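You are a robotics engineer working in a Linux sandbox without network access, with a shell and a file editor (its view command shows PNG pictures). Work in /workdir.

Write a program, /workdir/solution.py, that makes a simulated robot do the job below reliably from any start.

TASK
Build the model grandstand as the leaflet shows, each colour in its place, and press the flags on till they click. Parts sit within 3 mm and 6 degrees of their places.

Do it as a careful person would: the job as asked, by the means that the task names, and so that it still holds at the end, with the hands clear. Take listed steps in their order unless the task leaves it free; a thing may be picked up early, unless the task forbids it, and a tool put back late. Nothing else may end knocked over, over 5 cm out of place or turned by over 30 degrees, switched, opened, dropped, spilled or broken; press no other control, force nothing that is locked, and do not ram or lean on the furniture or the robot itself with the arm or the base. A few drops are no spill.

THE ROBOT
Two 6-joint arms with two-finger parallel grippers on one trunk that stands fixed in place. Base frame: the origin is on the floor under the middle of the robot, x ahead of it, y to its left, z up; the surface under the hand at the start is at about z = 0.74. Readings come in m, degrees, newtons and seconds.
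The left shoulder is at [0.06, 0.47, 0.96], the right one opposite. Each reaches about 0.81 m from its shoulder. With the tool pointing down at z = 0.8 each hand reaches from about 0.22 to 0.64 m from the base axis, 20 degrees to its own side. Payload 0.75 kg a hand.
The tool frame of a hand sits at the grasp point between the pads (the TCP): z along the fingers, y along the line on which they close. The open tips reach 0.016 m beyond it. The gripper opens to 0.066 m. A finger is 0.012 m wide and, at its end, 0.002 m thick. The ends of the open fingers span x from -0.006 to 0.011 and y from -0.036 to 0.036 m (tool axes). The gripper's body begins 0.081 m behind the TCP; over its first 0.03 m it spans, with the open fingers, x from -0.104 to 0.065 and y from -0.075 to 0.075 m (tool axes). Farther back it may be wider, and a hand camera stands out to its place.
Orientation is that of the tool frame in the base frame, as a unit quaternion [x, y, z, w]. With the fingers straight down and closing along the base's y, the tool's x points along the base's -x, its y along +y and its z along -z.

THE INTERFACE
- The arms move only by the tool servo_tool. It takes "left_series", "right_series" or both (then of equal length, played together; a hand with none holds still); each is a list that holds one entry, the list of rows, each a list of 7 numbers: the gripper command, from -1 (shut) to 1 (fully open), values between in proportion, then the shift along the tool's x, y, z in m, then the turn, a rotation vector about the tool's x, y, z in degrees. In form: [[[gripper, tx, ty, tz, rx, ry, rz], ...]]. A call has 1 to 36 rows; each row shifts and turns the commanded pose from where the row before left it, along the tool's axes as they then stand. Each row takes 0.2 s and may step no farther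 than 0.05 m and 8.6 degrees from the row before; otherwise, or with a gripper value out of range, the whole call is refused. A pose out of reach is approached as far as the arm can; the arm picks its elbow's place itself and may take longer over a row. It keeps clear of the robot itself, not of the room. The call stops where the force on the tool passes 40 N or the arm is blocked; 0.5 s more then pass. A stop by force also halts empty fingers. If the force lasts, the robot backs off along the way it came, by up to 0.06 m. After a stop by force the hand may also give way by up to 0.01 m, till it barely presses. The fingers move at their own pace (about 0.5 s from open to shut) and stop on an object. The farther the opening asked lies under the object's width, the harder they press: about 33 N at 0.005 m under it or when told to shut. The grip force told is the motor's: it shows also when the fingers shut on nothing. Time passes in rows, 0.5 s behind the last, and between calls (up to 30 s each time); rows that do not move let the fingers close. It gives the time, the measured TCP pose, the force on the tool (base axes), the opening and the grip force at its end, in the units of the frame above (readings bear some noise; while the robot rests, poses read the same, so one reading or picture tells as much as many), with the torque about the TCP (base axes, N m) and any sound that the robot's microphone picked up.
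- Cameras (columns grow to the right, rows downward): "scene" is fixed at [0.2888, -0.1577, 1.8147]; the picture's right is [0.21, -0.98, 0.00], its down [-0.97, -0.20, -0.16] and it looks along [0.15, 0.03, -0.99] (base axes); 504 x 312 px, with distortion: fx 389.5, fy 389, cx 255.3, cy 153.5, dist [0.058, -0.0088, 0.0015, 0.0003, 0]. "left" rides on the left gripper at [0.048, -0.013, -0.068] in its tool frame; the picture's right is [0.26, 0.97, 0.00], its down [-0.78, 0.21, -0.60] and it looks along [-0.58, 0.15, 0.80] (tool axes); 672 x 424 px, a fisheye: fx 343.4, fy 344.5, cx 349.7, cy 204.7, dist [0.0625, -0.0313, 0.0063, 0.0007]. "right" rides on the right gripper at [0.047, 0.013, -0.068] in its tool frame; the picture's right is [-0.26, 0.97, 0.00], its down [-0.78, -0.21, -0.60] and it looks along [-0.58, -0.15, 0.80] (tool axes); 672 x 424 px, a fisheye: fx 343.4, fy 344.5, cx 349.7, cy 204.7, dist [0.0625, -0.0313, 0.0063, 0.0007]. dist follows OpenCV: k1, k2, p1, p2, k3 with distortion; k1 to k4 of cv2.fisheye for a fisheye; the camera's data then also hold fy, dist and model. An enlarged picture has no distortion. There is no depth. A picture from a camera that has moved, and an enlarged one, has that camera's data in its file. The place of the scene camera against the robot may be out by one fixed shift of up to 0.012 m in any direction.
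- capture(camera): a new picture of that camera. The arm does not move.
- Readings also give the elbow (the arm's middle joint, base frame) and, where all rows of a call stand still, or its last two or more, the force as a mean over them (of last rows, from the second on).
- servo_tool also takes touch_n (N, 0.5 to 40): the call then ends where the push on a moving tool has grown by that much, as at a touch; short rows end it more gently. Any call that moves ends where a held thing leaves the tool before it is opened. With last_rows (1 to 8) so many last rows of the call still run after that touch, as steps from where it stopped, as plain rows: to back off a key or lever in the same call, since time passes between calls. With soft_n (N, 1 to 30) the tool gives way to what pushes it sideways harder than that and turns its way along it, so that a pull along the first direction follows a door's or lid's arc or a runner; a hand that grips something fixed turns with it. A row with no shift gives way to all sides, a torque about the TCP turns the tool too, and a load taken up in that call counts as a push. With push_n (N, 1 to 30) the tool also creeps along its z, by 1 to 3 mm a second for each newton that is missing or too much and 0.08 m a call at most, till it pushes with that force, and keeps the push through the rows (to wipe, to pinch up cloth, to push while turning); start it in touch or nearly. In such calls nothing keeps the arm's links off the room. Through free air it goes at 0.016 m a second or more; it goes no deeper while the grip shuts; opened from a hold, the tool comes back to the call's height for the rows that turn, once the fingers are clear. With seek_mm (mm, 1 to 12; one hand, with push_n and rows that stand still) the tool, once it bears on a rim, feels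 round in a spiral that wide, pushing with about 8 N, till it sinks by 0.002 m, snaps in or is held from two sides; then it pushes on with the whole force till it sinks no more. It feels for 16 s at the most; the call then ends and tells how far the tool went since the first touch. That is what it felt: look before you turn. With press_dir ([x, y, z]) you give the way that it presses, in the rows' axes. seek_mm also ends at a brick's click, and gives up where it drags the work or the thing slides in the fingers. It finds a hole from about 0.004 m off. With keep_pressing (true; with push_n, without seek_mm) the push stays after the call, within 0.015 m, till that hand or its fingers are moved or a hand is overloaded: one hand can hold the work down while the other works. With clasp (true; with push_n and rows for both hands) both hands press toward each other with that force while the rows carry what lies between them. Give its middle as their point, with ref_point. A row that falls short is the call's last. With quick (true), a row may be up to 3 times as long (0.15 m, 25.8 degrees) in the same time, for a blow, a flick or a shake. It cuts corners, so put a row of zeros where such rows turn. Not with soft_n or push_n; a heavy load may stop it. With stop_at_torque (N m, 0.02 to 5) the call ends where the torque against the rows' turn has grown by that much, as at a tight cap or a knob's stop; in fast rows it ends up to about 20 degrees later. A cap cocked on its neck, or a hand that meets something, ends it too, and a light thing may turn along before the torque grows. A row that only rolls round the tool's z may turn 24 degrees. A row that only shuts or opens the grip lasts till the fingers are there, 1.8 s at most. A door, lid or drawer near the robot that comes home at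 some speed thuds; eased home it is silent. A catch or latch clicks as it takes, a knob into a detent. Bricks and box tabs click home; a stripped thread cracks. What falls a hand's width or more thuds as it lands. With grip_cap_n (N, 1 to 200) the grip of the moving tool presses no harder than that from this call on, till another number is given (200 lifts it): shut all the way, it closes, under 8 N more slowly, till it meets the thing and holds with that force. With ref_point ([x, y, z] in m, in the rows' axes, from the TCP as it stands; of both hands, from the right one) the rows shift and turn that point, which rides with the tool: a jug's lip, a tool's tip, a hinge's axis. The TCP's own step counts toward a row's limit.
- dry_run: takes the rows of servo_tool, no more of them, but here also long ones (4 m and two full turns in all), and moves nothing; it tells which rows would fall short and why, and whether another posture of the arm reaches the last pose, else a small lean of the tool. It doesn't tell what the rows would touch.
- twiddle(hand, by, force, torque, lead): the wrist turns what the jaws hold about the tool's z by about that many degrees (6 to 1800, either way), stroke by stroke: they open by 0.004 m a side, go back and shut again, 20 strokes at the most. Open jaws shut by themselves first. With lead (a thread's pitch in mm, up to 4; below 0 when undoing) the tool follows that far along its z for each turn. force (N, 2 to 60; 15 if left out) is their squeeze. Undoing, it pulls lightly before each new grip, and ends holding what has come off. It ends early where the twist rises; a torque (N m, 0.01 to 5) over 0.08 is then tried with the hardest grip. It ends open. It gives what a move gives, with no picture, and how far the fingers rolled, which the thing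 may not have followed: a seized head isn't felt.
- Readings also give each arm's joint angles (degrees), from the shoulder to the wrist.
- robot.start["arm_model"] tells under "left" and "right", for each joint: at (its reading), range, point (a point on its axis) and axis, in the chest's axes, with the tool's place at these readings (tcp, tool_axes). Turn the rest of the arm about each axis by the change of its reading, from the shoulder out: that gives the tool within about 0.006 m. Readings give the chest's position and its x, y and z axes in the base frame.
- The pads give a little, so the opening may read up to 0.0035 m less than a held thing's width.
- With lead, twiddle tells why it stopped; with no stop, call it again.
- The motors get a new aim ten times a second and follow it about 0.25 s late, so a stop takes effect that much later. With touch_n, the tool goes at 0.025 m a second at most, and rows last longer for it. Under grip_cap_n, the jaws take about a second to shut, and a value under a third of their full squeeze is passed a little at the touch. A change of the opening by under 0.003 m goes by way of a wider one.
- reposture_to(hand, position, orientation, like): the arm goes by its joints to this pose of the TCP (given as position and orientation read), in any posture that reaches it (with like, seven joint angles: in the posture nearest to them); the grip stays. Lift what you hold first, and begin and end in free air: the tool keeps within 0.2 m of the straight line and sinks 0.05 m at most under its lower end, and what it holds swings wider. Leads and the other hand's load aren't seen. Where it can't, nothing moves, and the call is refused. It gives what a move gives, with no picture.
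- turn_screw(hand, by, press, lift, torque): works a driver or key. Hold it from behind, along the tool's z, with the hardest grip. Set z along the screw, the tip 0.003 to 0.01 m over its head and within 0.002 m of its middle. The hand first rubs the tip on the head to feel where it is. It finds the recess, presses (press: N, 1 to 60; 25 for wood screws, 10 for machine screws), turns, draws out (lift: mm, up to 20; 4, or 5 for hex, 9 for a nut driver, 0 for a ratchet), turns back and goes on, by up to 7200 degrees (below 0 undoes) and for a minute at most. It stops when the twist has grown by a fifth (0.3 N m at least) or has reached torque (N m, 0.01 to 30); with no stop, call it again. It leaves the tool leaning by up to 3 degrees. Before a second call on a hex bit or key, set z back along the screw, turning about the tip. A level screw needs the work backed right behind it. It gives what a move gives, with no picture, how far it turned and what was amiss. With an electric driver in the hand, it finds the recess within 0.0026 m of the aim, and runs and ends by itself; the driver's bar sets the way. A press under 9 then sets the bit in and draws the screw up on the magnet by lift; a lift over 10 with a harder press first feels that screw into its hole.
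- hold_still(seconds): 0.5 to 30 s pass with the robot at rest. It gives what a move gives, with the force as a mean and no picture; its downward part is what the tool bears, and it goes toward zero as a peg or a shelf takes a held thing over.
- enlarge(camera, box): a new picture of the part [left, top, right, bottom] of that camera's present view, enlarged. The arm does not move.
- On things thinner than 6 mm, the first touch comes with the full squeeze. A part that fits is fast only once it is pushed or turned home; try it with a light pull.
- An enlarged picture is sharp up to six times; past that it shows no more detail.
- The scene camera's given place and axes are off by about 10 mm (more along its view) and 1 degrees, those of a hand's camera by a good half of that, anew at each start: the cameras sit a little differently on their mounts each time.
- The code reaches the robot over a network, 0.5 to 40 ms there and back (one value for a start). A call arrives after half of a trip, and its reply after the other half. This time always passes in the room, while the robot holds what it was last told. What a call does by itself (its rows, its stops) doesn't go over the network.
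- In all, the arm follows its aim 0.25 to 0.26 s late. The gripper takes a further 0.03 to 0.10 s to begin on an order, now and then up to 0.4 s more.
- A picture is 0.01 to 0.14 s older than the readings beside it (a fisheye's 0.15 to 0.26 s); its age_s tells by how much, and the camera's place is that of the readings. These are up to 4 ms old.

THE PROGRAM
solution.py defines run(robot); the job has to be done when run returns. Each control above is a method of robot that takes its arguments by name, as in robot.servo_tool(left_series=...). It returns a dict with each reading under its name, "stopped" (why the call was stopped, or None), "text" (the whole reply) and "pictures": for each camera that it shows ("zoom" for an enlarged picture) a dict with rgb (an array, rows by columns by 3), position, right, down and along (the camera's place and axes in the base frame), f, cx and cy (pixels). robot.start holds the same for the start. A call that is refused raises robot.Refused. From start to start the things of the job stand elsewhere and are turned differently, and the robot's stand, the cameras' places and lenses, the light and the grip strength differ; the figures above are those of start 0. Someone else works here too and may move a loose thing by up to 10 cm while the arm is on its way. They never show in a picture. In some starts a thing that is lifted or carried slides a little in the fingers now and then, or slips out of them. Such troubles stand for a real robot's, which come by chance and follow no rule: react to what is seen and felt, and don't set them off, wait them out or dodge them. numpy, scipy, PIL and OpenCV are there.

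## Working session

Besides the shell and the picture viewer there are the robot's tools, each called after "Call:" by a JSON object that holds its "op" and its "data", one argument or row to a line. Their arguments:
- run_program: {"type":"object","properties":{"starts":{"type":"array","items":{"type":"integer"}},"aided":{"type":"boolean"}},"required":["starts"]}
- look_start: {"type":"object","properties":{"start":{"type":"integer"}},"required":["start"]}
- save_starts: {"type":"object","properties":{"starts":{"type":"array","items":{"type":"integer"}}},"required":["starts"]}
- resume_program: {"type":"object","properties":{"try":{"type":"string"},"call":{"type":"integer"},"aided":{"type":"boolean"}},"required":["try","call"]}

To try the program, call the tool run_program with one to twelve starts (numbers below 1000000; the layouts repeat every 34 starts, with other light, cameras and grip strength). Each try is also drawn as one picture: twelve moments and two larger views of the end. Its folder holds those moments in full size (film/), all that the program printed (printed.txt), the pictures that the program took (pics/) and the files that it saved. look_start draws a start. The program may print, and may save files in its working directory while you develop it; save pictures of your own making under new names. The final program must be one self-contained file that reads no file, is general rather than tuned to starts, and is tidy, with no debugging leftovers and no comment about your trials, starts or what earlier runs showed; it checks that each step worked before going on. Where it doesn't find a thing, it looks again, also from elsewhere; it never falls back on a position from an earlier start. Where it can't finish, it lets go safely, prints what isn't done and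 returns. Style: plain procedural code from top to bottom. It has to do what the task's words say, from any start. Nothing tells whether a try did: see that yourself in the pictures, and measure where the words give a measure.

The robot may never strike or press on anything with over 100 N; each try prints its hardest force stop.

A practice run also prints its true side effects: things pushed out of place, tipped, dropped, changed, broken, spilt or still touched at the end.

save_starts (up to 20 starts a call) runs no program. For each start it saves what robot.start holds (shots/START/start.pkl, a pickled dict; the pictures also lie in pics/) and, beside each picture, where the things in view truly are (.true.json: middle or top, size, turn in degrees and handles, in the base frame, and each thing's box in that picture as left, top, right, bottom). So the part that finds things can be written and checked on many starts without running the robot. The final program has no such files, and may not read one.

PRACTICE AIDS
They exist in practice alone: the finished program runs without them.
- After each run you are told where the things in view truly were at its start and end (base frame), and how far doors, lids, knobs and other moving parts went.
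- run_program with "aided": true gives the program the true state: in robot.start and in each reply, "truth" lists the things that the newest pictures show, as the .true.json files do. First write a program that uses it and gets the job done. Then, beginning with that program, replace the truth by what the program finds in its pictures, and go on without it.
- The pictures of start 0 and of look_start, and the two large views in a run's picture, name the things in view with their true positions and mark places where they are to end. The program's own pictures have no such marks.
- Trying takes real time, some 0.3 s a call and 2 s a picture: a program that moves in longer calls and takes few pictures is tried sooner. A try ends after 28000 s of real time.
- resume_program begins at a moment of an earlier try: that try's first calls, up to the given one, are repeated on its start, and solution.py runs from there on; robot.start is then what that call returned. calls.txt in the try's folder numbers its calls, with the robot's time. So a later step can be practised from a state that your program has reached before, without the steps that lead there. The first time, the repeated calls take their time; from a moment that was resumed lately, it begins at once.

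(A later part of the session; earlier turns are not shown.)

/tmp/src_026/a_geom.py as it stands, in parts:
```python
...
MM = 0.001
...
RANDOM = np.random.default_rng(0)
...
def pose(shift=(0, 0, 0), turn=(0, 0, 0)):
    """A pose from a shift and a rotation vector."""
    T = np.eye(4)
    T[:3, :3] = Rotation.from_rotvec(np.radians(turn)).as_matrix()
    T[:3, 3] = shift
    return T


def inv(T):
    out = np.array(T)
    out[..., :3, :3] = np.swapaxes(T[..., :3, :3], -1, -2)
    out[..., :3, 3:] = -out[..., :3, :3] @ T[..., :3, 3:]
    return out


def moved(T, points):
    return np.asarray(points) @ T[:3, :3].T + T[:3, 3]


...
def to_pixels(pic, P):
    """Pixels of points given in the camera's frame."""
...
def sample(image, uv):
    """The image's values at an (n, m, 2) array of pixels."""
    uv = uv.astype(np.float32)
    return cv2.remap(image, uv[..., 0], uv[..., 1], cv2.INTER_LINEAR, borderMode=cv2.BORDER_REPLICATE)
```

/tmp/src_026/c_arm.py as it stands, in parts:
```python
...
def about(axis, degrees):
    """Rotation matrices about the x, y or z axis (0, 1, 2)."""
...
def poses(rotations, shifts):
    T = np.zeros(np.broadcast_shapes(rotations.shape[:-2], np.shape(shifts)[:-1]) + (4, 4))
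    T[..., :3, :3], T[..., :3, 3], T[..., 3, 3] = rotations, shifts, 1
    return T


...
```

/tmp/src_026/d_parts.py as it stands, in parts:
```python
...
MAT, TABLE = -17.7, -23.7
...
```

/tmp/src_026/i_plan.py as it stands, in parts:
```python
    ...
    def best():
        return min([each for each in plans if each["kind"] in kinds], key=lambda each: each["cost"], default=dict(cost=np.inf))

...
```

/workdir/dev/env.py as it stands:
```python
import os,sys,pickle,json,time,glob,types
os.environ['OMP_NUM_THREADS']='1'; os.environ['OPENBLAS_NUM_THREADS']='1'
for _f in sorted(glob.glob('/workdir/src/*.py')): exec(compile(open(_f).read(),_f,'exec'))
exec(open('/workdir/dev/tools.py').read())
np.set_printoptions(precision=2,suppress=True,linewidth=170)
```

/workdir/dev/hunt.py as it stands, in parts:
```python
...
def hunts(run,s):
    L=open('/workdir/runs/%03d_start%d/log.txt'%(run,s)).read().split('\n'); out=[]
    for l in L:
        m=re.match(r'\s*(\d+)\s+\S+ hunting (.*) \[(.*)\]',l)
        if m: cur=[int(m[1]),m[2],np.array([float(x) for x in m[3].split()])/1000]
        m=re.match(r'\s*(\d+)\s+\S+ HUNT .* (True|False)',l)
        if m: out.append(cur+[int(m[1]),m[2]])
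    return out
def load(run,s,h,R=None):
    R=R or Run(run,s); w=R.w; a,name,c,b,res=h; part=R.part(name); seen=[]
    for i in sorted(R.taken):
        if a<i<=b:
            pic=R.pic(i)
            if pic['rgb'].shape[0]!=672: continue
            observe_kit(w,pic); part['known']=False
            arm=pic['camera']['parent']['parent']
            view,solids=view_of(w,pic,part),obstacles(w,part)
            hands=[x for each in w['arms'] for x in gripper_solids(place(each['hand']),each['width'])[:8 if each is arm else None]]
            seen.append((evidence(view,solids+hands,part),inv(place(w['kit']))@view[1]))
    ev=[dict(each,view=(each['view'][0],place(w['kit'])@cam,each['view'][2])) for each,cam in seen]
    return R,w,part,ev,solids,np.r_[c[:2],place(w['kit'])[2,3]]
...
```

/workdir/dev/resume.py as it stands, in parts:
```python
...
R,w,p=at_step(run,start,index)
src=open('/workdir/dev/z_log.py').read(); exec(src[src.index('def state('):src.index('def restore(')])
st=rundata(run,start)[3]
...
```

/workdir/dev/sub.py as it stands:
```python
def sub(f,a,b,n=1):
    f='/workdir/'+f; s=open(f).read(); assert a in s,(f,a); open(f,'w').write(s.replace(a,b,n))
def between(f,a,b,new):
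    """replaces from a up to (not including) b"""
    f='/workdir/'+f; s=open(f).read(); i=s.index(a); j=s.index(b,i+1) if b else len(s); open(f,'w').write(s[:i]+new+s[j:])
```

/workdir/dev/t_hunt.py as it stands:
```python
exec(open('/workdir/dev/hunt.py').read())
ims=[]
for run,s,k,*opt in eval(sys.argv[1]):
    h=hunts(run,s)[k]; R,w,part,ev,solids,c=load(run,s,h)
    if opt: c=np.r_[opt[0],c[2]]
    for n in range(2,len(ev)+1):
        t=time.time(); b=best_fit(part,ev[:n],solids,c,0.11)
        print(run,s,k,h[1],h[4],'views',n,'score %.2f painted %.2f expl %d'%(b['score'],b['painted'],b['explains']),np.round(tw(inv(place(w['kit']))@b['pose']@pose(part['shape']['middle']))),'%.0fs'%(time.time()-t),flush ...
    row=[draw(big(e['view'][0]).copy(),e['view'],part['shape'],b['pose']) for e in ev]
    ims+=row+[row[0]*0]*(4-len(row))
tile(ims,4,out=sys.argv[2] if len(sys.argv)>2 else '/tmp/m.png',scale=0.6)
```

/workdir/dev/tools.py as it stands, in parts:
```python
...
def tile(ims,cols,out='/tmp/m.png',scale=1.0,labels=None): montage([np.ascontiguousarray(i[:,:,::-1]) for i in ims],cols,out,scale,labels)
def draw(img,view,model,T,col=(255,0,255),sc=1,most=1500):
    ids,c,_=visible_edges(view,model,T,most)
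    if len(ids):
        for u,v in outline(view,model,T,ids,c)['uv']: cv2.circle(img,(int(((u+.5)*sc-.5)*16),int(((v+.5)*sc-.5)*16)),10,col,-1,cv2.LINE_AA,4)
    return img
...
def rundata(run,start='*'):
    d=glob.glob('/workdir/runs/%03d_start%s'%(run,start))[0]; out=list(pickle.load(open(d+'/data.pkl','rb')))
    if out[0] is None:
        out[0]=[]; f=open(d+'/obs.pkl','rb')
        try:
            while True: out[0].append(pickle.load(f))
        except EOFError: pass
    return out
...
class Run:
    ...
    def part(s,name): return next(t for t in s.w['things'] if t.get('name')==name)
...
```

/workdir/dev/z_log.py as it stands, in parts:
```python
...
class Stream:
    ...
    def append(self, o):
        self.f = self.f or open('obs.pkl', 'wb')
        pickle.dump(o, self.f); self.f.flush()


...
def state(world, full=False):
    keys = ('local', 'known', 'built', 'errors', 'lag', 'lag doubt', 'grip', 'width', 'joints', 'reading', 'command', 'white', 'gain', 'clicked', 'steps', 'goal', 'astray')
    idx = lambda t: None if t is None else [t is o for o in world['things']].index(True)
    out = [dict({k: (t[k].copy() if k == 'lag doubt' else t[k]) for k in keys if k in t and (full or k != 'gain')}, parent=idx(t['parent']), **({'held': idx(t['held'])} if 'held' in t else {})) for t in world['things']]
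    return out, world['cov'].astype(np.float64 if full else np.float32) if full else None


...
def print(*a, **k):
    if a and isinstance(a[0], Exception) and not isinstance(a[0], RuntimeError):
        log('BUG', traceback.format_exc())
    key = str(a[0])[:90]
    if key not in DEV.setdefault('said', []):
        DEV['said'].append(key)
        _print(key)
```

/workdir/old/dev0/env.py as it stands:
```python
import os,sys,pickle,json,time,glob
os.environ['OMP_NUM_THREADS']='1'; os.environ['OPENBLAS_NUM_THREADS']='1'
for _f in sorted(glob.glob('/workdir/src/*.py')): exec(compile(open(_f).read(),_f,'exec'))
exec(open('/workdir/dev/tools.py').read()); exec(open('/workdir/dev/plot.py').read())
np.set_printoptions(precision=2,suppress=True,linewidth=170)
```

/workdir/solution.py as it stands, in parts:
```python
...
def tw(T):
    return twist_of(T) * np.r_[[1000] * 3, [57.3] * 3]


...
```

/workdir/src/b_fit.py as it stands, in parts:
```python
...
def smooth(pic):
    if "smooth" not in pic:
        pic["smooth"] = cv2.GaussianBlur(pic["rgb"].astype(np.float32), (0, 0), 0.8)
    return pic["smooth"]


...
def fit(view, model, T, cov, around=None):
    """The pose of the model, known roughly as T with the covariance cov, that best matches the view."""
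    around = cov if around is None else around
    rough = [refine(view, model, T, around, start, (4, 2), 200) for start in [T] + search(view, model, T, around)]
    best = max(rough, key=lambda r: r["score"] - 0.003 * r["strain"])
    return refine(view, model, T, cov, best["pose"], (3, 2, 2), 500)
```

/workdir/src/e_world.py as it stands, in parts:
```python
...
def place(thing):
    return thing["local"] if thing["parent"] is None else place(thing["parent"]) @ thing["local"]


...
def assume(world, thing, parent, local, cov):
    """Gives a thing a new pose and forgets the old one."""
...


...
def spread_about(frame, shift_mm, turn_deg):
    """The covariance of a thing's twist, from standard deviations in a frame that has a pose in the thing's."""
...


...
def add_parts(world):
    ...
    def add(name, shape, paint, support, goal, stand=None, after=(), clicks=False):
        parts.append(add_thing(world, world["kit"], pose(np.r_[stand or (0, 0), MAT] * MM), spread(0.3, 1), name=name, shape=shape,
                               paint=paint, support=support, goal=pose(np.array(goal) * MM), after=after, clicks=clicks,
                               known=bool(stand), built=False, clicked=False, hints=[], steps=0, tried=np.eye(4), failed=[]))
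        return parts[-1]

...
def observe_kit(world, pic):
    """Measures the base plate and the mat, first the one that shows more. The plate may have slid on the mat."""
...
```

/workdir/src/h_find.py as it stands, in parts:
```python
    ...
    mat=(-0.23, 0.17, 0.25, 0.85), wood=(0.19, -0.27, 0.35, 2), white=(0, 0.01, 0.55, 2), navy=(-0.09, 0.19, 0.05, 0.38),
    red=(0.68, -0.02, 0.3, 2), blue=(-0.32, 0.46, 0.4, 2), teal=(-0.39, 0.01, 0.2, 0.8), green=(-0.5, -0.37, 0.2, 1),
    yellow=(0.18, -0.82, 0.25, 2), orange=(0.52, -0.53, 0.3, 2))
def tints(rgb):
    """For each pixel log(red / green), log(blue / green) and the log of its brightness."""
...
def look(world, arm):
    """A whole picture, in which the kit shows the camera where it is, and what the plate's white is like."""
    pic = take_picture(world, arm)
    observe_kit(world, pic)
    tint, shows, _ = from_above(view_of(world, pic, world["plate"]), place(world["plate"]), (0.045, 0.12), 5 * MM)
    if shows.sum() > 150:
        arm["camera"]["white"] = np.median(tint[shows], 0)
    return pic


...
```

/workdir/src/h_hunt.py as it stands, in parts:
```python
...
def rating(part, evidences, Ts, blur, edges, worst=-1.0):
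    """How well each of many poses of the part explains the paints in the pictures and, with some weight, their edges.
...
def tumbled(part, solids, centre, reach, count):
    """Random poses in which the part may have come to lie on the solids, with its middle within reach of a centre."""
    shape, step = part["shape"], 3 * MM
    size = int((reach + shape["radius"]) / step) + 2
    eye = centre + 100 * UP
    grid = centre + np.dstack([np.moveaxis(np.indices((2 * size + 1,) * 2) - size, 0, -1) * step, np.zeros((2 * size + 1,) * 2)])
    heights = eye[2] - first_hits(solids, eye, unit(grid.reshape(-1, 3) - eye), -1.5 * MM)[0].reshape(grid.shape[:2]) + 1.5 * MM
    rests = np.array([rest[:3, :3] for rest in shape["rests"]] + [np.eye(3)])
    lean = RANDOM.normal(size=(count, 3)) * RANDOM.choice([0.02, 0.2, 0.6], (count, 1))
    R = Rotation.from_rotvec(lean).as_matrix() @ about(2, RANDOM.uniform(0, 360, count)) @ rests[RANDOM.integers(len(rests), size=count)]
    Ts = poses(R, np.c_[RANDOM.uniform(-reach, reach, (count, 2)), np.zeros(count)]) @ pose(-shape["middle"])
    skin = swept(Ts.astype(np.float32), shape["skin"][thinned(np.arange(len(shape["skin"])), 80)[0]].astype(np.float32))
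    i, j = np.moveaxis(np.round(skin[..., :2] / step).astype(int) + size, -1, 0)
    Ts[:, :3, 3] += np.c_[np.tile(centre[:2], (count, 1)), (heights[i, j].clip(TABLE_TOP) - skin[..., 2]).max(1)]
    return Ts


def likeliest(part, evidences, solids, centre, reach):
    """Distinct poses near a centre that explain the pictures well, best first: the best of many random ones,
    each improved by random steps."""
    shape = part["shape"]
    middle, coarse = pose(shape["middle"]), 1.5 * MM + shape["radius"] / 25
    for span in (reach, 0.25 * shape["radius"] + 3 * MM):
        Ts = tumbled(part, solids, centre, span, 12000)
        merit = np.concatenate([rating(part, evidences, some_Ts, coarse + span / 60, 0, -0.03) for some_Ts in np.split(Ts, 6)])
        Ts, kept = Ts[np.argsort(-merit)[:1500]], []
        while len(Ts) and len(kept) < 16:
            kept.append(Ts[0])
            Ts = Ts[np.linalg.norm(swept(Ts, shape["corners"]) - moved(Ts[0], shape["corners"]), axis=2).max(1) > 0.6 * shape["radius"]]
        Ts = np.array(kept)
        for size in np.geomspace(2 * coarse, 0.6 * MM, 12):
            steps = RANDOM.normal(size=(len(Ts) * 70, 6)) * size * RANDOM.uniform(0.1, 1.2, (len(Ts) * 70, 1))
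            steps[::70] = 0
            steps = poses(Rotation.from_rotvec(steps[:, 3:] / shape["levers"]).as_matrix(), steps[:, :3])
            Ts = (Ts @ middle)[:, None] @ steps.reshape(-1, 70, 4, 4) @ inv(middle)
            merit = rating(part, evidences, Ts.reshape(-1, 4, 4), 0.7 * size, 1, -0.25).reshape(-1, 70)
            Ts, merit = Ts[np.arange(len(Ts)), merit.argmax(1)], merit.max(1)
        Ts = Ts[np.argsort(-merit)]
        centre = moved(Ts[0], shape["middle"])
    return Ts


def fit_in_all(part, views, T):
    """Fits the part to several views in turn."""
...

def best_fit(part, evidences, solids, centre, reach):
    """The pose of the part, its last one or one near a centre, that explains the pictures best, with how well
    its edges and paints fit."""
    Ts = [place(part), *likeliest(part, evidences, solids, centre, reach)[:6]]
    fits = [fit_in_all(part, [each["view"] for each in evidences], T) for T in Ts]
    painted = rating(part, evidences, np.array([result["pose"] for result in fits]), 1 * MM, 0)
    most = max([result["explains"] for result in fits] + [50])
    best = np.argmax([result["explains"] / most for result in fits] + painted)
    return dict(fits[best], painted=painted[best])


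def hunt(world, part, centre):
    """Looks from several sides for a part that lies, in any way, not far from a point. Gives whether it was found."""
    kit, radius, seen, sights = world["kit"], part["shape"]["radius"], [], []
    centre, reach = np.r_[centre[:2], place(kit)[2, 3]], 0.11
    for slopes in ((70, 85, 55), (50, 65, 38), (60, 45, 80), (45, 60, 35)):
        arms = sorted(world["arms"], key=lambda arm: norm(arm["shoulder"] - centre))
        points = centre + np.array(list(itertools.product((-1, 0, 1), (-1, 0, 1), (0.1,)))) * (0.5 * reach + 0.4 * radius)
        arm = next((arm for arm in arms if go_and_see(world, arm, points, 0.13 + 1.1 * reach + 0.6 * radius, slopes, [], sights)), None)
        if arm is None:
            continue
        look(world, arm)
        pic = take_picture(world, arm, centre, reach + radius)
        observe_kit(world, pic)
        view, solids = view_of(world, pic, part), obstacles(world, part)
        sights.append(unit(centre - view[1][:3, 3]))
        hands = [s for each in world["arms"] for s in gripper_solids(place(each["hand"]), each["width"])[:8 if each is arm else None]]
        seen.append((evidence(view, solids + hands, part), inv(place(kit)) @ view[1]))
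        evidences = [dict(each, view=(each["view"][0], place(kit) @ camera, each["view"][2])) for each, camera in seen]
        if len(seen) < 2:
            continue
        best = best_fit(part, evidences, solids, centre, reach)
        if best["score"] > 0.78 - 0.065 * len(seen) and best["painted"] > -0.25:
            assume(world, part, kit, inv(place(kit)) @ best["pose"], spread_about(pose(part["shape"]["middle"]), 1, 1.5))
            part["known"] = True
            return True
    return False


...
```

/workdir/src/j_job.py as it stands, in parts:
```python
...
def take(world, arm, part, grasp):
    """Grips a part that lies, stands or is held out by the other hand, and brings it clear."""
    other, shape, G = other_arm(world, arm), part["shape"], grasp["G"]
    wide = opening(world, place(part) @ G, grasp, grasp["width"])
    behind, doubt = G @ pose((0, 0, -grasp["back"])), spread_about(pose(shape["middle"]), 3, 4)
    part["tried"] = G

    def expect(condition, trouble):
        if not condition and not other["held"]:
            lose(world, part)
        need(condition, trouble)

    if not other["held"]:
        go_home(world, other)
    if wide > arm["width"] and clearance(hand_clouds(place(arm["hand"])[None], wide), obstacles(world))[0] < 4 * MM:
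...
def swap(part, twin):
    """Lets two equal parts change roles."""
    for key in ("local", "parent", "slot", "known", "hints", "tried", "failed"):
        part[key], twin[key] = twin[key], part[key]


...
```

```bash
cd /workdir && (python dev/t_hunt.py "[(26,8,3),(26,12,3),(26,12,1)]" /tmp/m1.png > /tmp/o1 2>&1 & python dev/t_hunt.py "[(26,19,0),(26,1,0),(26,16,1)]" /tmp/m2.png > /tmp/o2 2>&1; wait; cat /tmp/o1 /tmp/o2)
```

```text
26 8 3 wall False views 2 score 0.00 painted -0.01 expl 150 [  64. -211.  125.  -40.   20.  171.] 2s
26 8 3 wall False views 3 score 0.00 painted -0.21 expl 87 [51. -8. 67.  3. -0.  1.] 3s
26 8 3 wall False views 4 score 0.75 painted -0.70 expl 3552 [ -29. -244.    4. -141.    0.  111.] 4s
26 12 3 wall False views 2 score 0.44 painted 0.10 expl 302 [ -26. -289.   58.   -2.   -4.   -0.] 2s
26 12 3 wall False views 3 score 0.43 painted -0.20 expl 33 [ -24. -294.    1.   -0.  -88.    0.] 3s
26 12 3 wall False views 4 score 0.58 painted 0.64 expl 1094 [ -20. -290.   33.   -0. -180.   -0.] 4s
26 12 1 white row True views 2 score 0.81 painted 0.85 expl 1516 [-145.  279.   -9.    0.    0.    1.] 3s
26 19 0 red row True views 2 score 0.72 painted 1.03 expl 1606 [-104.  280.   -8.    0.   -1.   -0.] 3s
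26 1 0 middle frame False views 2 score 0.32 painted -0.08 expl -7 [  54. -134.    6.   12.  105. -129.] 2s
26 1 0 middle frame False views 3 score 0.31 painted -0.14 expl 29 [  50. -136.   -2.   87.   -9.    8.] 3s
26 1 0 middle frame False views 4 score 0.25 painted 0.00 expl -575 [  42. -135.   25.   28.   43.   78.] 5s
26 16 1 roof False views 2 score 0.39 painted 0.16 expl 59 [ 23. 135. 115.  -5. 105. 143.] 2s
26 16 1 roof False views 3 score 0.25 painted -0.11 expl -414 [ 81.  76. 161.  15. -85. 101.] 4s
26 16 1 roof False views 4 score 0.26 painted -0.02 expl -210 [53. 92. 32. -1.  8. -1.] 5s
```

View /tmp/m1.png

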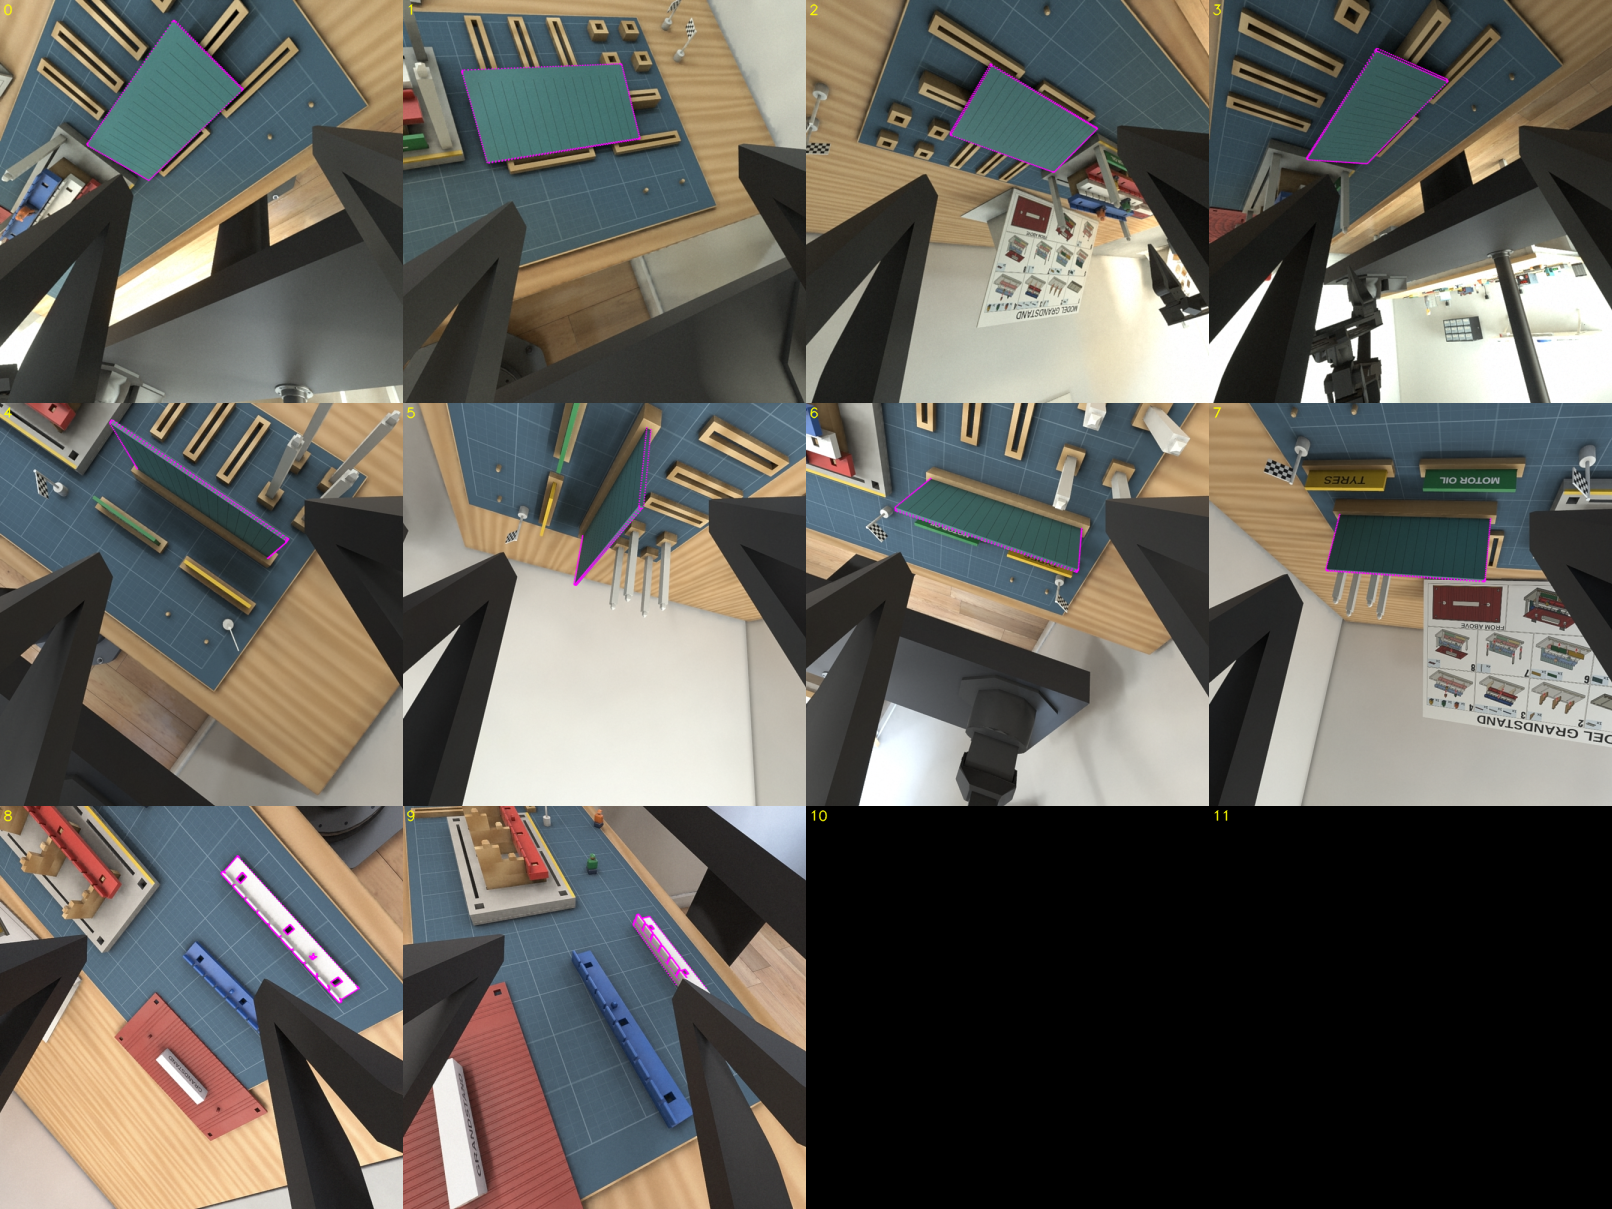

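View /tmp/m2.png

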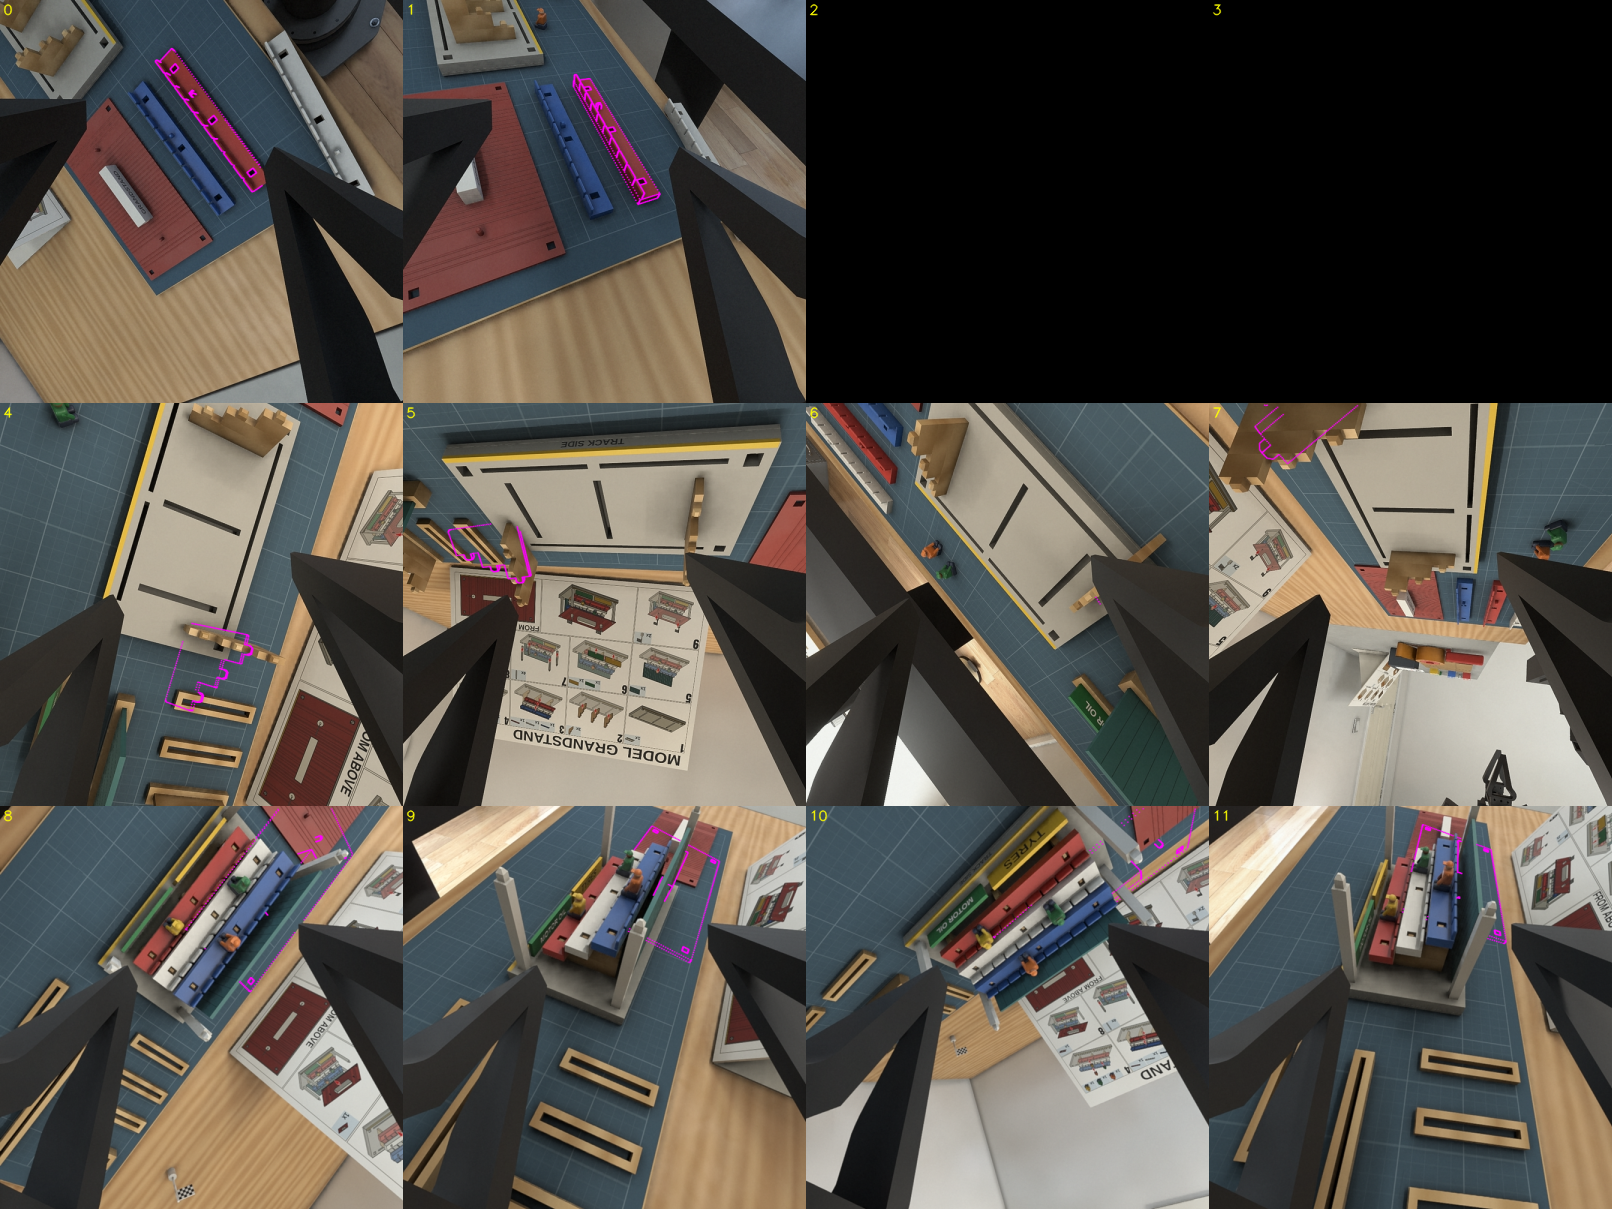

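```bash
cd /workdir && cat > /tmp/t.py <<'E'
exec(open('/workdir/dev/hunt.py').read())
for run,s,k in [(26,8,3),(26,12,3)]:
    h=hunts(run,s)[k]; R,w,part,ev,solids,c=load(run,s,h)
    b=best_fit(part,ev,solids,c,0.11); T=b['pose']
    for e in ev:
        pic,cam,bl=e['view']
        P=moved(T,np.array([(0,y,z) for y in np.linspace(-.08,.08,9) for z in np.linspace(.03,.09,5)]))
        t=tints(sample(smooth(pic),to_pixels(pic,moved(inv(cam),P))[None]))[0]-pic['camera']['white']
        M=moved(place(w['kit']),np.array([(-.16,y,MAT*MM) for y in np.linspace(-.3,-.15,9)]))
        m=tints(sample(smooth(pic),to_pixels(pic,moved(inv(cam),M))[None]))[0]-pic['camera']['white']
        t[:,2]=np.exp(t[:,2]); m[:,2]=np.exp(m[:,2])
        print(s,np.median(t,0),np.median(m,0),pic['camera']['white'])
E
python /tmp/t.py
```

```text
8 [-0.45  0.07  1.54] [-0.23  0.16  1.32] [-0.   -0.1   4.46]
8 [-0.45  0.07  1.41] [-0.23  0.17  1.25] [-0.   -0.1   4.46]
8 [-0.4   0.08  1.35] [-0.22  0.16  1.14] [-0.   -0.1   4.46]
8 [-0.41  0.08  1.09] [-0.23  0.16  0.92] [-0.   -0.1   4.46]
12 [-0.39  0.02  0.62] [-0.22  0.17  1.04] [ 0.01 -0.05  4.7 ]
12 [-0.32  0.03  0.71] [-0.26  0.18  1.12] [ 0.01 -0.05  4.7 ]
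12 [-0.43 -0.    0.9 ] [-0.25  0.18  1.24] [ 0.01 -0.05  4.7 ]
12 [-0.48  0.03  0.58] [-0.27  0.19  1.02] [ 0.01 -0.05  4.7 ]
```

```bash
cd /workdir && cat > /tmp/t.py <<'E'
exec(open('/workdir/dev/env.py').read())
for s in (8,12,16):
    obs=rundata(26,s)[0]; last=[None,None]
    out=[]
    for o in obs:
        for a in (0,1):
            wv=o['state'][0][2+3*a]['white']
            if last[a] is None or np.abs(wv-last[a]).max()>1e-6:
                last[a]=wv; out.append('%d%s %.2f %.2f %.2f'%(o['index'],'LR'[a],*wv))
    print(s,' | '.join(out[:44]))
E
python /tmp/t.py
```

```text
8 4L 0.04 -0.09 5.10 | 4R 0.04 -0.09 5.10 | 9R 0.03 -0.13 5.21 | 11R 0.03 -0.13 5.22 | 13R 0.04 -0.15 5.06 | 15R 0.01 -0.11 5.20 | 16R 0.03 -0.13 5.11 | 19R 0.03 -0.13 5.09 | 22L 0.05 -0.11 5.20 | 24L 0.05 -0.11 5.14 | 26L 0.04 -0.09 5.19 | 28L 0.05 -0.11 5.27 | 31L 0.04 -0.10 5.17 | 32R 0.03 -0.13 5.24 | 431R 0.00 -0.10 4.70 | 441R 0.04 -0.14 4.75 | 449L 0.07 -0.14 4.89 | 455R -0.00 -0.09 4.73 | 474R 0.03 -0.12 4.79 | 480R -0.00 -0.10 4.83 | 482L 0.07 -0.13 4.88 | 488R -0.00 -0.09 4.79 | 494R 0.04 -0.14 4.61 | 744R -0.00 -0.10 4.64 | 746L 0.08 -0.14 4.69 | 748R 0.00 -0.10 4.39 | 752R -0.00 -0.09 4.53 | 776R -0.01 -0.10 4.72 | 778L 0.07 -0.14 4.75 | 780R 0.00 -0.10 4.33 | 784R -0.01 -0.09 4.73 | 799R -0.01 -0.09 4.50 | 805R 0.01 -0.10 4.65 | 808R -0.00 -0.10 4.46
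12 4L 0.04 -0.09 5.10 | 4R 0.04 -0.09 5.10 | 11R -0.00 -0.04 5.29 | 13R -0.00 -0.04 5.39 | 15R -0.01 -0.04 5.41 | 17R -0.00 -0.04 5.31 | 18R -0.00 -0.04 5.39 | 21R -0.00 -0.04 5.34 | 24L 0.03 -0.05 5.26 | 26L 0.03 -0.05 5.33 | 28L 0.03 -0.06 5.22 | 30L 0.03 -0.05 5.27 | 33L 0.03 -0.05 5.28 | 34R -0.00 -0.04 5.33 | 69L 0.04 -0.06 5.19 | 72L 0.04 -0.06 5.22 | 75L 0.04 -0.06 5.16 | 78L 0.04 -0.06 5.27 | 226L 0.05 -0.06 5.06 | 229L 0.04 -0.06 5.15 | 272R 0.01 -0.05 5.00 | 275R 0.01 -0.05 4.70 | 530R 0.01 -0.05 4.91 | 539L 0.04 -0.05 5.02 | 549L 0.04 -0.06 5.00 | 555R 0.01 -0.05 4.78 | 557R 0.00 -0.05 5.02 | 563R 0.01 -0.05 4.78 | 571L 0.04 -0.05 5.00 | 577R 0.01 -0.05 4.83 | 579R 0.01 -0.05 5.07 | 581L 0.04 -0.06 4.95 | 607R 0.01 -0.05 4.73 | 613R 0.01 -0.05 4.73
16 4L 0.04 -0.09 5.10 | 4R 0.04 -0.09 5.10 | 9R 0.02 -0.07 5.23 | 11R 0.02 -0.07 5.25 | 13R 0.02 -0.07 5.11 | 15R 0.02 -0.07 5.19 | 16R 0.02 -0.07 5.29 | 19R 0.02 -0.07 5.29 | 22L -0.01 -0.07 5.07 | 24L -0.01 -0.07 5.15 | 26L -0.01 -0.07 5.04 | 28L -0.00 -0.07 5.10 | 31L -0.00 -0.07 5.13 | 32R 0.02 -0.07 5.27 | 232R 0.04 -0.09 4.81 | 235R 0.04 -0.09 4.59 | 238R 0.04 -0.09 4.91 | 790R 0.04 -0.10 4.15
```

```bash
cd /workdir && python - <<'E'
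exec(open('/workdir/dev/sub.py').read())
sub('src/h_find.py','''    if shows.sum() > 150:
        arm["camera"]["white"] = np.median(tint[shows], 0)''','''    if shows.sum() > 150 and not any(part["built"] for part in world["parts"]):
        arm["camera"]["white"] = 0.4 * arm["camera"]["white"] + 0.6 * np.median(tint[shows], 0)''')
sub('src/h_find.py',"and what the plate's white is like","and what the bare plate's white is like")
sub('src/h_find.py','teal=(-0.39, 0.01, 0.2, 0.8)','teal=(-0.41, 0.03, 0.2, 0.85)')
sub('src/h_hunt.py','''    Ts = poses(R, np.c_[RANDOM.uniform(-reach, reach, (count, 2)), np.zeros(count)]) @ pose(-shape["middle"])''',
'''    shifts = RANDOM.uniform(-reach, reach, (count, 3)) * RANDOM.choice([0.4, 1], (count, 1))
    Ts = poses(R, shifts * (1, 1, 0)) @ pose(-shape["middle"])''')
sub('src/h_hunt.py','''    for span in (reach, 0.25 * shape["radius"] + 3 * MM):
        Ts = tumbled(part, solids, centre, span, 12000)
        merit = np.concatenate([rating(part, evidences, some_Ts, coarse + span / 60, 0, -0.03) for some_Ts in np.split(Ts, 6)])''',
'''    for span, batches in ((reach, 16), (0.25 * shape["radius"] + 3 * MM, 6)):
        Ts = tumbled(part, solids, centre, span, 2000 * batches)
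        merit = np.concatenate([rating(part, evidences, batch, coarse + span / 60, 0, -0.03) for batch in np.split(Ts, batches)])''')
between('src/h_hunt.py','def best_fit','    fits = [fit_in_all','''def best_fit(part, evidences, solids, centre, reach, suspects):
    """The pose of the part, a suspected one or one near a centre, that explains the pictures best, with how well
    its edges and paints fit."""
    Ts = [*suspects, *likeliest(part, evidences, solids, centre, reach)[:6]]
''')
sub('src/h_hunt.py','''    centre, reach = np.r_[centre[:2], place(kit)[2, 3]], 0.11
''','''    centre, reach = np.r_[centre[:2], place(kit)[2, 3]], 0.11
    suspects = [part["local"], part["lay"], inv(place(kit)) @ place(part["support"]) @ part["goal"]]
''')
sub('src/h_hunt.py','''        best = best_fit(part, evidences, solids, centre, reach)
''','''        best = best_fit(part, evidences, solids, centre, reach, place(kit) @ suspects)
        suspects.append(inv(place(kit)) @ best["pose"])
''')
sub('src/h_hunt.py','''assume(world, part, kit, inv(place(kit)) @ best["pose"], spread_about(pose(part["shape"]["middle"]), 1, 1.5))''','''assume(world, part, kit, suspects[-1], spread_about(pose(part["shape"]["middle"]), 1, 1.5))''')
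sub('src/e_world.py','steps=0, tried=np.eye(4), failed=[]))','steps=0, lay=np.eye(4), tried=np.eye(4), failed=[]))')
sub('src/j_job.py','''    part["tried"] = G
''','''    part["tried"], part["lay"] = G, part["lay"] if other["held"] else inv(place(world["kit"])) @ place(part)
''')
sub('src/j_job.py','"hints", "tried", "failed")','"hints", "lay", "tried", "failed")')
sub('dev/hunt.py',"            observe_kit(w,pic); part['known']=False\n","""            observe_kit(w,pic); part['known']=False
            for a_,ar in enumerate(w['arms']): ar['camera']['white']=np.mean([o['state'][0][2+3*a_]['white'] for o in R.obs if 30<o['index']<45],0)
""")
sub('dev/t_hunt.py',"    for n in range(2,len(ev)+1):\n        t=time.time(); b=best_fit(part,ev[:n],solids,c,0.11)\n","""    idx=[t is part for t in w['things']].index(True); lay=[o['state'][0][idx]['local'] for o in R.obs if o.get('step') and o['index']<h[0] and o['state'][0][idx]['parent']==6 and o['state'][0][idx]['known']]
    sus=[place(part),place(w['kit'])@(lay[-1] if lay else np.eye(4)),place(part['support'])@part['goal']]
    for n in range(2,len(ev)+1):
        t=time.time(); b=best_fit(part,ev[:n],solids,c,0.11,sus); sus.append(b['pose'])
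""")
sub('dev/z_log.py',"'goal', 'astray')","'goal', 'lay')")
E
(python dev/t_hunt.py "[(26,8,3),(26,12,3),(26,12,4),(26,10,1),(26,15,2)]" /tmp/m1.png > /tmp/o1 2>&1 & python dev/t_hunt.py "[(26,1,0),(26,1,1),(26,1,7),(26,8,1),(26,1,11)]" /tmp/m2.png > /tmp/o2 2>&1; wait; cat /tmp/o1 /tmp/o2)
```

```text
26 8 3 wall False views 2 score 0.82 painted 1.48 expl 2024 [ -30. -244.    4.    0.   77.   -0.] 3s
26 8 3 wall False views 3 score 0.78 painted 1.34 expl 2745 [ -29. -244.    4.    0.   77.    0.] 4s
26 8 3 wall False views 4 score 0.75 painted 1.20 expl 3565 [ -29. -244.    4. -141.    0.  111.] 6s
26 12 3 wall False views 2 score 0.86 painted 0.24 expl 1438 [ -20. -290.   32.    0.   -0.    0.] 3s
26 12 3 wall False views 3 score 0.85 painted 0.36 expl 2210 [ -20. -290.   32.   -0.   -0.   -0.] 4s
26 12 3 wall False views 4 score 0.86 painted 0.55 expl 2727 [ -20. -290.   32.   -0.   -0.  180.] 6s
26 12 4 wall False views 2 score 0.86 painted 0.19 expl 959 [ -20. -289.   32.   -0.   -0.   -0.] 3s
26 12 4 wall False views 3 score 0.85 painted 0.15 expl 1148 [ -20. -289.   32.    0.   -0.   -0.] 4s
26 12 4 wall False views 4 score 0.84 painted 0.17 expl 1676 [ -20. -290.   32.    0.   -0.    0.] 5s
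26 10 1 yellow board True views 2 score 0.75 painted -0.18 expl 366 [-52.  49.   1.  -0.  -2.  -0.] 3s
26 10 1 yellow board True views 3 score 0.44 painted -0.54 expl 295 [-51.  48.  10.  -0.   5.  -0.] 4s
26 10 1 yellow board True views 4 score 0.89 painted 0.29 expl 544 [ -33.  -96.   27. -125.   -3. -127.] 6s
26 15 2 front right post False views 2 score 0.00 painted 0.03 expl 184 [ 33. -32. 101.  86.  31. -41.] 3s
26 15 2 front right post False views 3 score 0.46 painted 0.01 expl 216 [ 34. -32. 101.  86.  29. -36.] 4s
26 15 2 front right post False views 4 score 0.61 painted -0.43 expl 203 [ -18. -261.   -0.   80.  -44.   45.] 5s
26 1 0 middle frame False views 2 score 0.36 painted -0.09 expl -14 [  55. -140.    9.  -85.   63.  -81.] 3s
26 1 0 middle frame False views 3 score 0.30 painted 0.26 expl -50 [  58. -106.   19.    1.   24.   -3.] 4s
26 1 0 middle frame False views 4 score 0.36 painted -0.06 expl -203 [  55. -140.    9.  -86.   64.  -81.] 6s
26 1 1 middle frame False views 2 score 0.51 painted -0.09 expl 77 [ -78. -224.   -7.  109. -116.   54.] 3s
26 1 1 middle frame False views 3 score 0.44 painted -0.13 expl 117 [ -78. -225.   -8.  108. -118.   44.] 4s
26 1 1 middle frame False views 4 score 0.00 painted 0.00 expl -22 [  78. -228.   18.    4.   -1.    1.] 5s
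26 1 7 middle frame False views 2 score 0.00 painted 0.00 expl 0 [ 0. -1. 52.  0. -0. -0.] 3s
26 1 7 middle frame False views 3 score 0.00 painted 0.00 expl 0 [ 0. -1. 52.  0. -0. -0.] 4s
26 1 7 middle frame False views 4 score 0.00 painted 0.00 expl 0 [ 0. -1. 52.  0. -0. -0.] 5s
26 8 1 wall False views 2 score 0.42 painted -0.32 expl 165 [47. -1. 68. -0. -8. -0.] 3s
26 8 1 wall False views 3 score 0.28 painted 0.40 expl 0 [ -74. -199.    2.   65.   62.  -66.] 4s
26 8 1 wall False views 4 score 0.30 painted 0.30 expl 7 [ -75. -200.    1.   66.   62.  -66.] 5s
26 1 11 front left post False views 2 score 0.42 painted -0.27 expl 168 [ 99. 184.  10. -40. 101. 120.] 3s
26 1 11 front left post False views 3 score 0.26 painted -0.31 expl 67 [ 98. 184.  11. -41. 101. 120.] 4s
26 1 11 front left post False views 4 score 0.00 painted -0.01 expl 78 [ 49. -14.  94.  73. -58.  54.] 5s
```

```bash
cd /workdir && python - <<'E'
exec(open('/workdir/dev/sub.py').read())
sub('src/h_hunt.py','''    R = Rotation.from_rotvec(lean).as_matrix() @ about(2, RANDOM.uniform(0, 360, count)) @ rests[RANDOM.integers(len(rests), size=count)]
''','''    R = about(2, RANDOM.uniform(0, 360, count)) @ rests[RANDOM.integers(len(rests), size=count)]
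    R[::4] = place(part)[:3, :3]
''')
sub('src/h_hunt.py','''    Ts = poses(R, shifts * (1, 1, 0))''','''    Ts = poses(Rotation.from_rotvec(lean).as_matrix() @ R, shifts * (1, 1, 0))''')
sub('src/h_hunt.py','''with its middle within reach of a centre."""
    shape, step''','''with its middle within reach of a centre.
    Some keep about the turn that it had last."""
    shape, step''')
sub('src/h_hunt.py','''best["painted"] > -0.25:''','''best["painted"] > (-0.25 if part["paint"] in ("wood", "white") else 0):''')
E
python dev/t_hunt.py "[(26,1,0),(26,1,0,(0.53,-0.15)),(26,12,0),(26,1,10)]" /tmp/m2.png; grep -n "hunting middle" runs/026_start1/log.txt | head -3; grep -n INJECTED runs/026_start1/log.txt; python - <<'E'
exec(open('/workdir/dev/env.py').read())
R=Run(26,1); print(place(R.w['kit']))
E
```

```text
26 1 0 middle frame False views 2 score 0.25 painted 0.04 expl -181 [  72. -229.   14.    2.    1.   -1.] 3s
26 1 0 middle frame False views 3 score 0.25 painted 0.02 expl -155 [  72. -229.   14.    2.    2.   -1.] 4s
26 1 0 middle frame False views 4 score 0.25 painted 0.02 expl -156 [  72. -229.   14.    2.    2.   -1.] 6s
26 1 0 middle frame False views 2 score 0.36 painted 0.16 expl -4 [  64. -207.   -7.  -70.  -75.   66.] 3s
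26 1 0 middle frame False views 3 score 0.36 painted 0.03 expl 63 [  68. -202.   -4.   91.   -3.    5.] 4s
26 1 0 middle frame False views 4 score 0.36 painted 0.00 expl 170 [  69. -201.   -6.   98.   -3.    8.] 6s
26 12 0 left frame True views 2 score 0.00 painted 0.00 expl 0 [  75. -180.   17.    0.    0.    0.] 3s
26 12 0 left frame True views 3 score 0.73 painted 0.70 expl 2402 [18. 59. 35. -0.  0.  1.] 4s
26 12 0 left frame True views 4 score 0.76 painted 0.67 expl 3259 [18. 59. 35. -0. -0.  1.] 6s
26 1 10 right frame True views 2 score 0.75 painted 0.72 expl 1498 [-162.  -58.   17.   -0.   -0.   -1.] 3s
187: 112  158.5 hunting middle frame [424.49 -72.16 815.63]
288: 171  275.0 hunting middle frame [ 221.34 -249.3   752.12]
314: 183  301.7 hunting middle frame [216.56 302.75 752.02]
180: 106  146.3 TROUBLE INJECTED middle frame [  51.03 -102.81   70.52]
1512: 671 1162.9 TROUBLE INJECTED front left post [ 65.97 -80.18 164.66]
[[ 1.   -0.01  0.    0.42]
 [ 0.01  1.    0.   -0.07]
 [-0.   -0.    1.    0.76]
 [ 0.    0.    0.    1.  ]]
```

```bash
cd /workdir && python dev/t_hunt.py "[(26,1,0,(0.471,-0.175))]" /tmp/m2.png
```

```text
26 1 0 middle frame False views 2 score 0.42 painted 0.11 expl 234 [  78. -207.  -10.  -66.  -77.   64.] 3s
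26 1 0 middle frame False views 3 score 0.42 painted 0.07 expl 215 [  78. -207.  -10.  -66.  -77.   64.] 4s
26 1 0 middle frame False views 4 score 0.42 painted 0.05 expl 225 [  78. -207.  -10.  -66.  -77.   64.] 5s
```

```bash
cd /workdir && cat > /tmp/t.py <<'E'
exec(open('/workdir/dev/hunt.py').read())
h=hunts(26,1)[0]; R,w,part,ev,solids,c=load(26,1,h); K=place(w['kit'])
best=[]
for x in (50,60,70):
  for y in (-125,-118,-111):
    for yaw in (-8,0,8):
        T=K@pose(np.array([x,y,0])*MM,(0,0,yaw)); r=fit_in_all(part,[e['view'] for e in ev],T); best.append(r)
best.sort(key=lambda r:-r['explains'])
for r in best[:4]: print(tw(inv(K)@r['pose']),r['score'],r['explains'],rating(part,ev,r['pose'][None],1*MM,0))
T=best[0]['pose']; coarse=1.5*MM+part['shape']['radius']/25
print('coarse true',rating(part,ev,T[None],coarse+0.11/60,0,-0.03), [rating(part,[e],T[None],coarse+0.11/60,0,-0.03) for e in ev])
c=np.r_[0.471,-0.175,c[2]]
Ts=tumbled(part,solids,c,0.11,8000); m=rating(part,ev,Ts,coarse+0.11/60,0,-0.03); o=np.argsort(-m)
for k in o[:8]: print(m[k],tw(inv(K)@Ts[k]@pose(part['shape']['middle'])))
ims=[draw(big(e['view'][0]).copy(),e['view'],part['shape'],T) for e in ev]+[cv2.resize(np.repeat(((e['maps'][...,:1]+1)*127).astype(np.uint8),3,2),(672,672)) for e in ev]
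tile(ims,4,scale=0.6)
E
python /tmp/t.py
```

```text
[  50.8  -104.54    0.02   -0.01   -0.03   -0.63] 0.8005457673068811 2964.8757433149844 [0.33]
[  50.8  -104.54    0.02   -0.01   -0.03   -0.63] 0.8009435551118951 2964.545648762708 [0.33]
[  50.8  -104.54    0.02   -0.01   -0.03   -0.63] 0.8006765255163715 2963.9119339742933 [0.33]
[  50.8  -104.54    0.02   -0.01   -0.03   -0.63] 0.8013929235625816 2962.4502077537236 [0.33]
coarse true [0.29] [array([0.17]), array([0.37]), array([0.05]), array([0.58])]
0.38005956681580166 [ 53.24 -92.47  11.05 -90.01 -12.96  -6.21]
0.36137407801604643 [  50.83 -103.14   27.95  -41.9   135.76   93.52]
0.35221862300154805 [  43.37 -121.2     9.43  -76.99  -78.8    67.44]
0.34029330938175023 [  53.17 -122.04   24.9    91.55  -23.58   36.21]
0.33920933750376103 [  52.39 -104.06    3.22  -87.27   29.34  -29.67]
0.33722549880276587 [  54.19 -111.64   14.95  -10.54  115.72  -86.2 ]
0.3366615780016445 [  55.76  -92.72   12.53   15.29 -137.37 -103.13]
0.33602901517561246 [  55.19  -95.69    4.21   34.21 -105.06 -100.  ]
```

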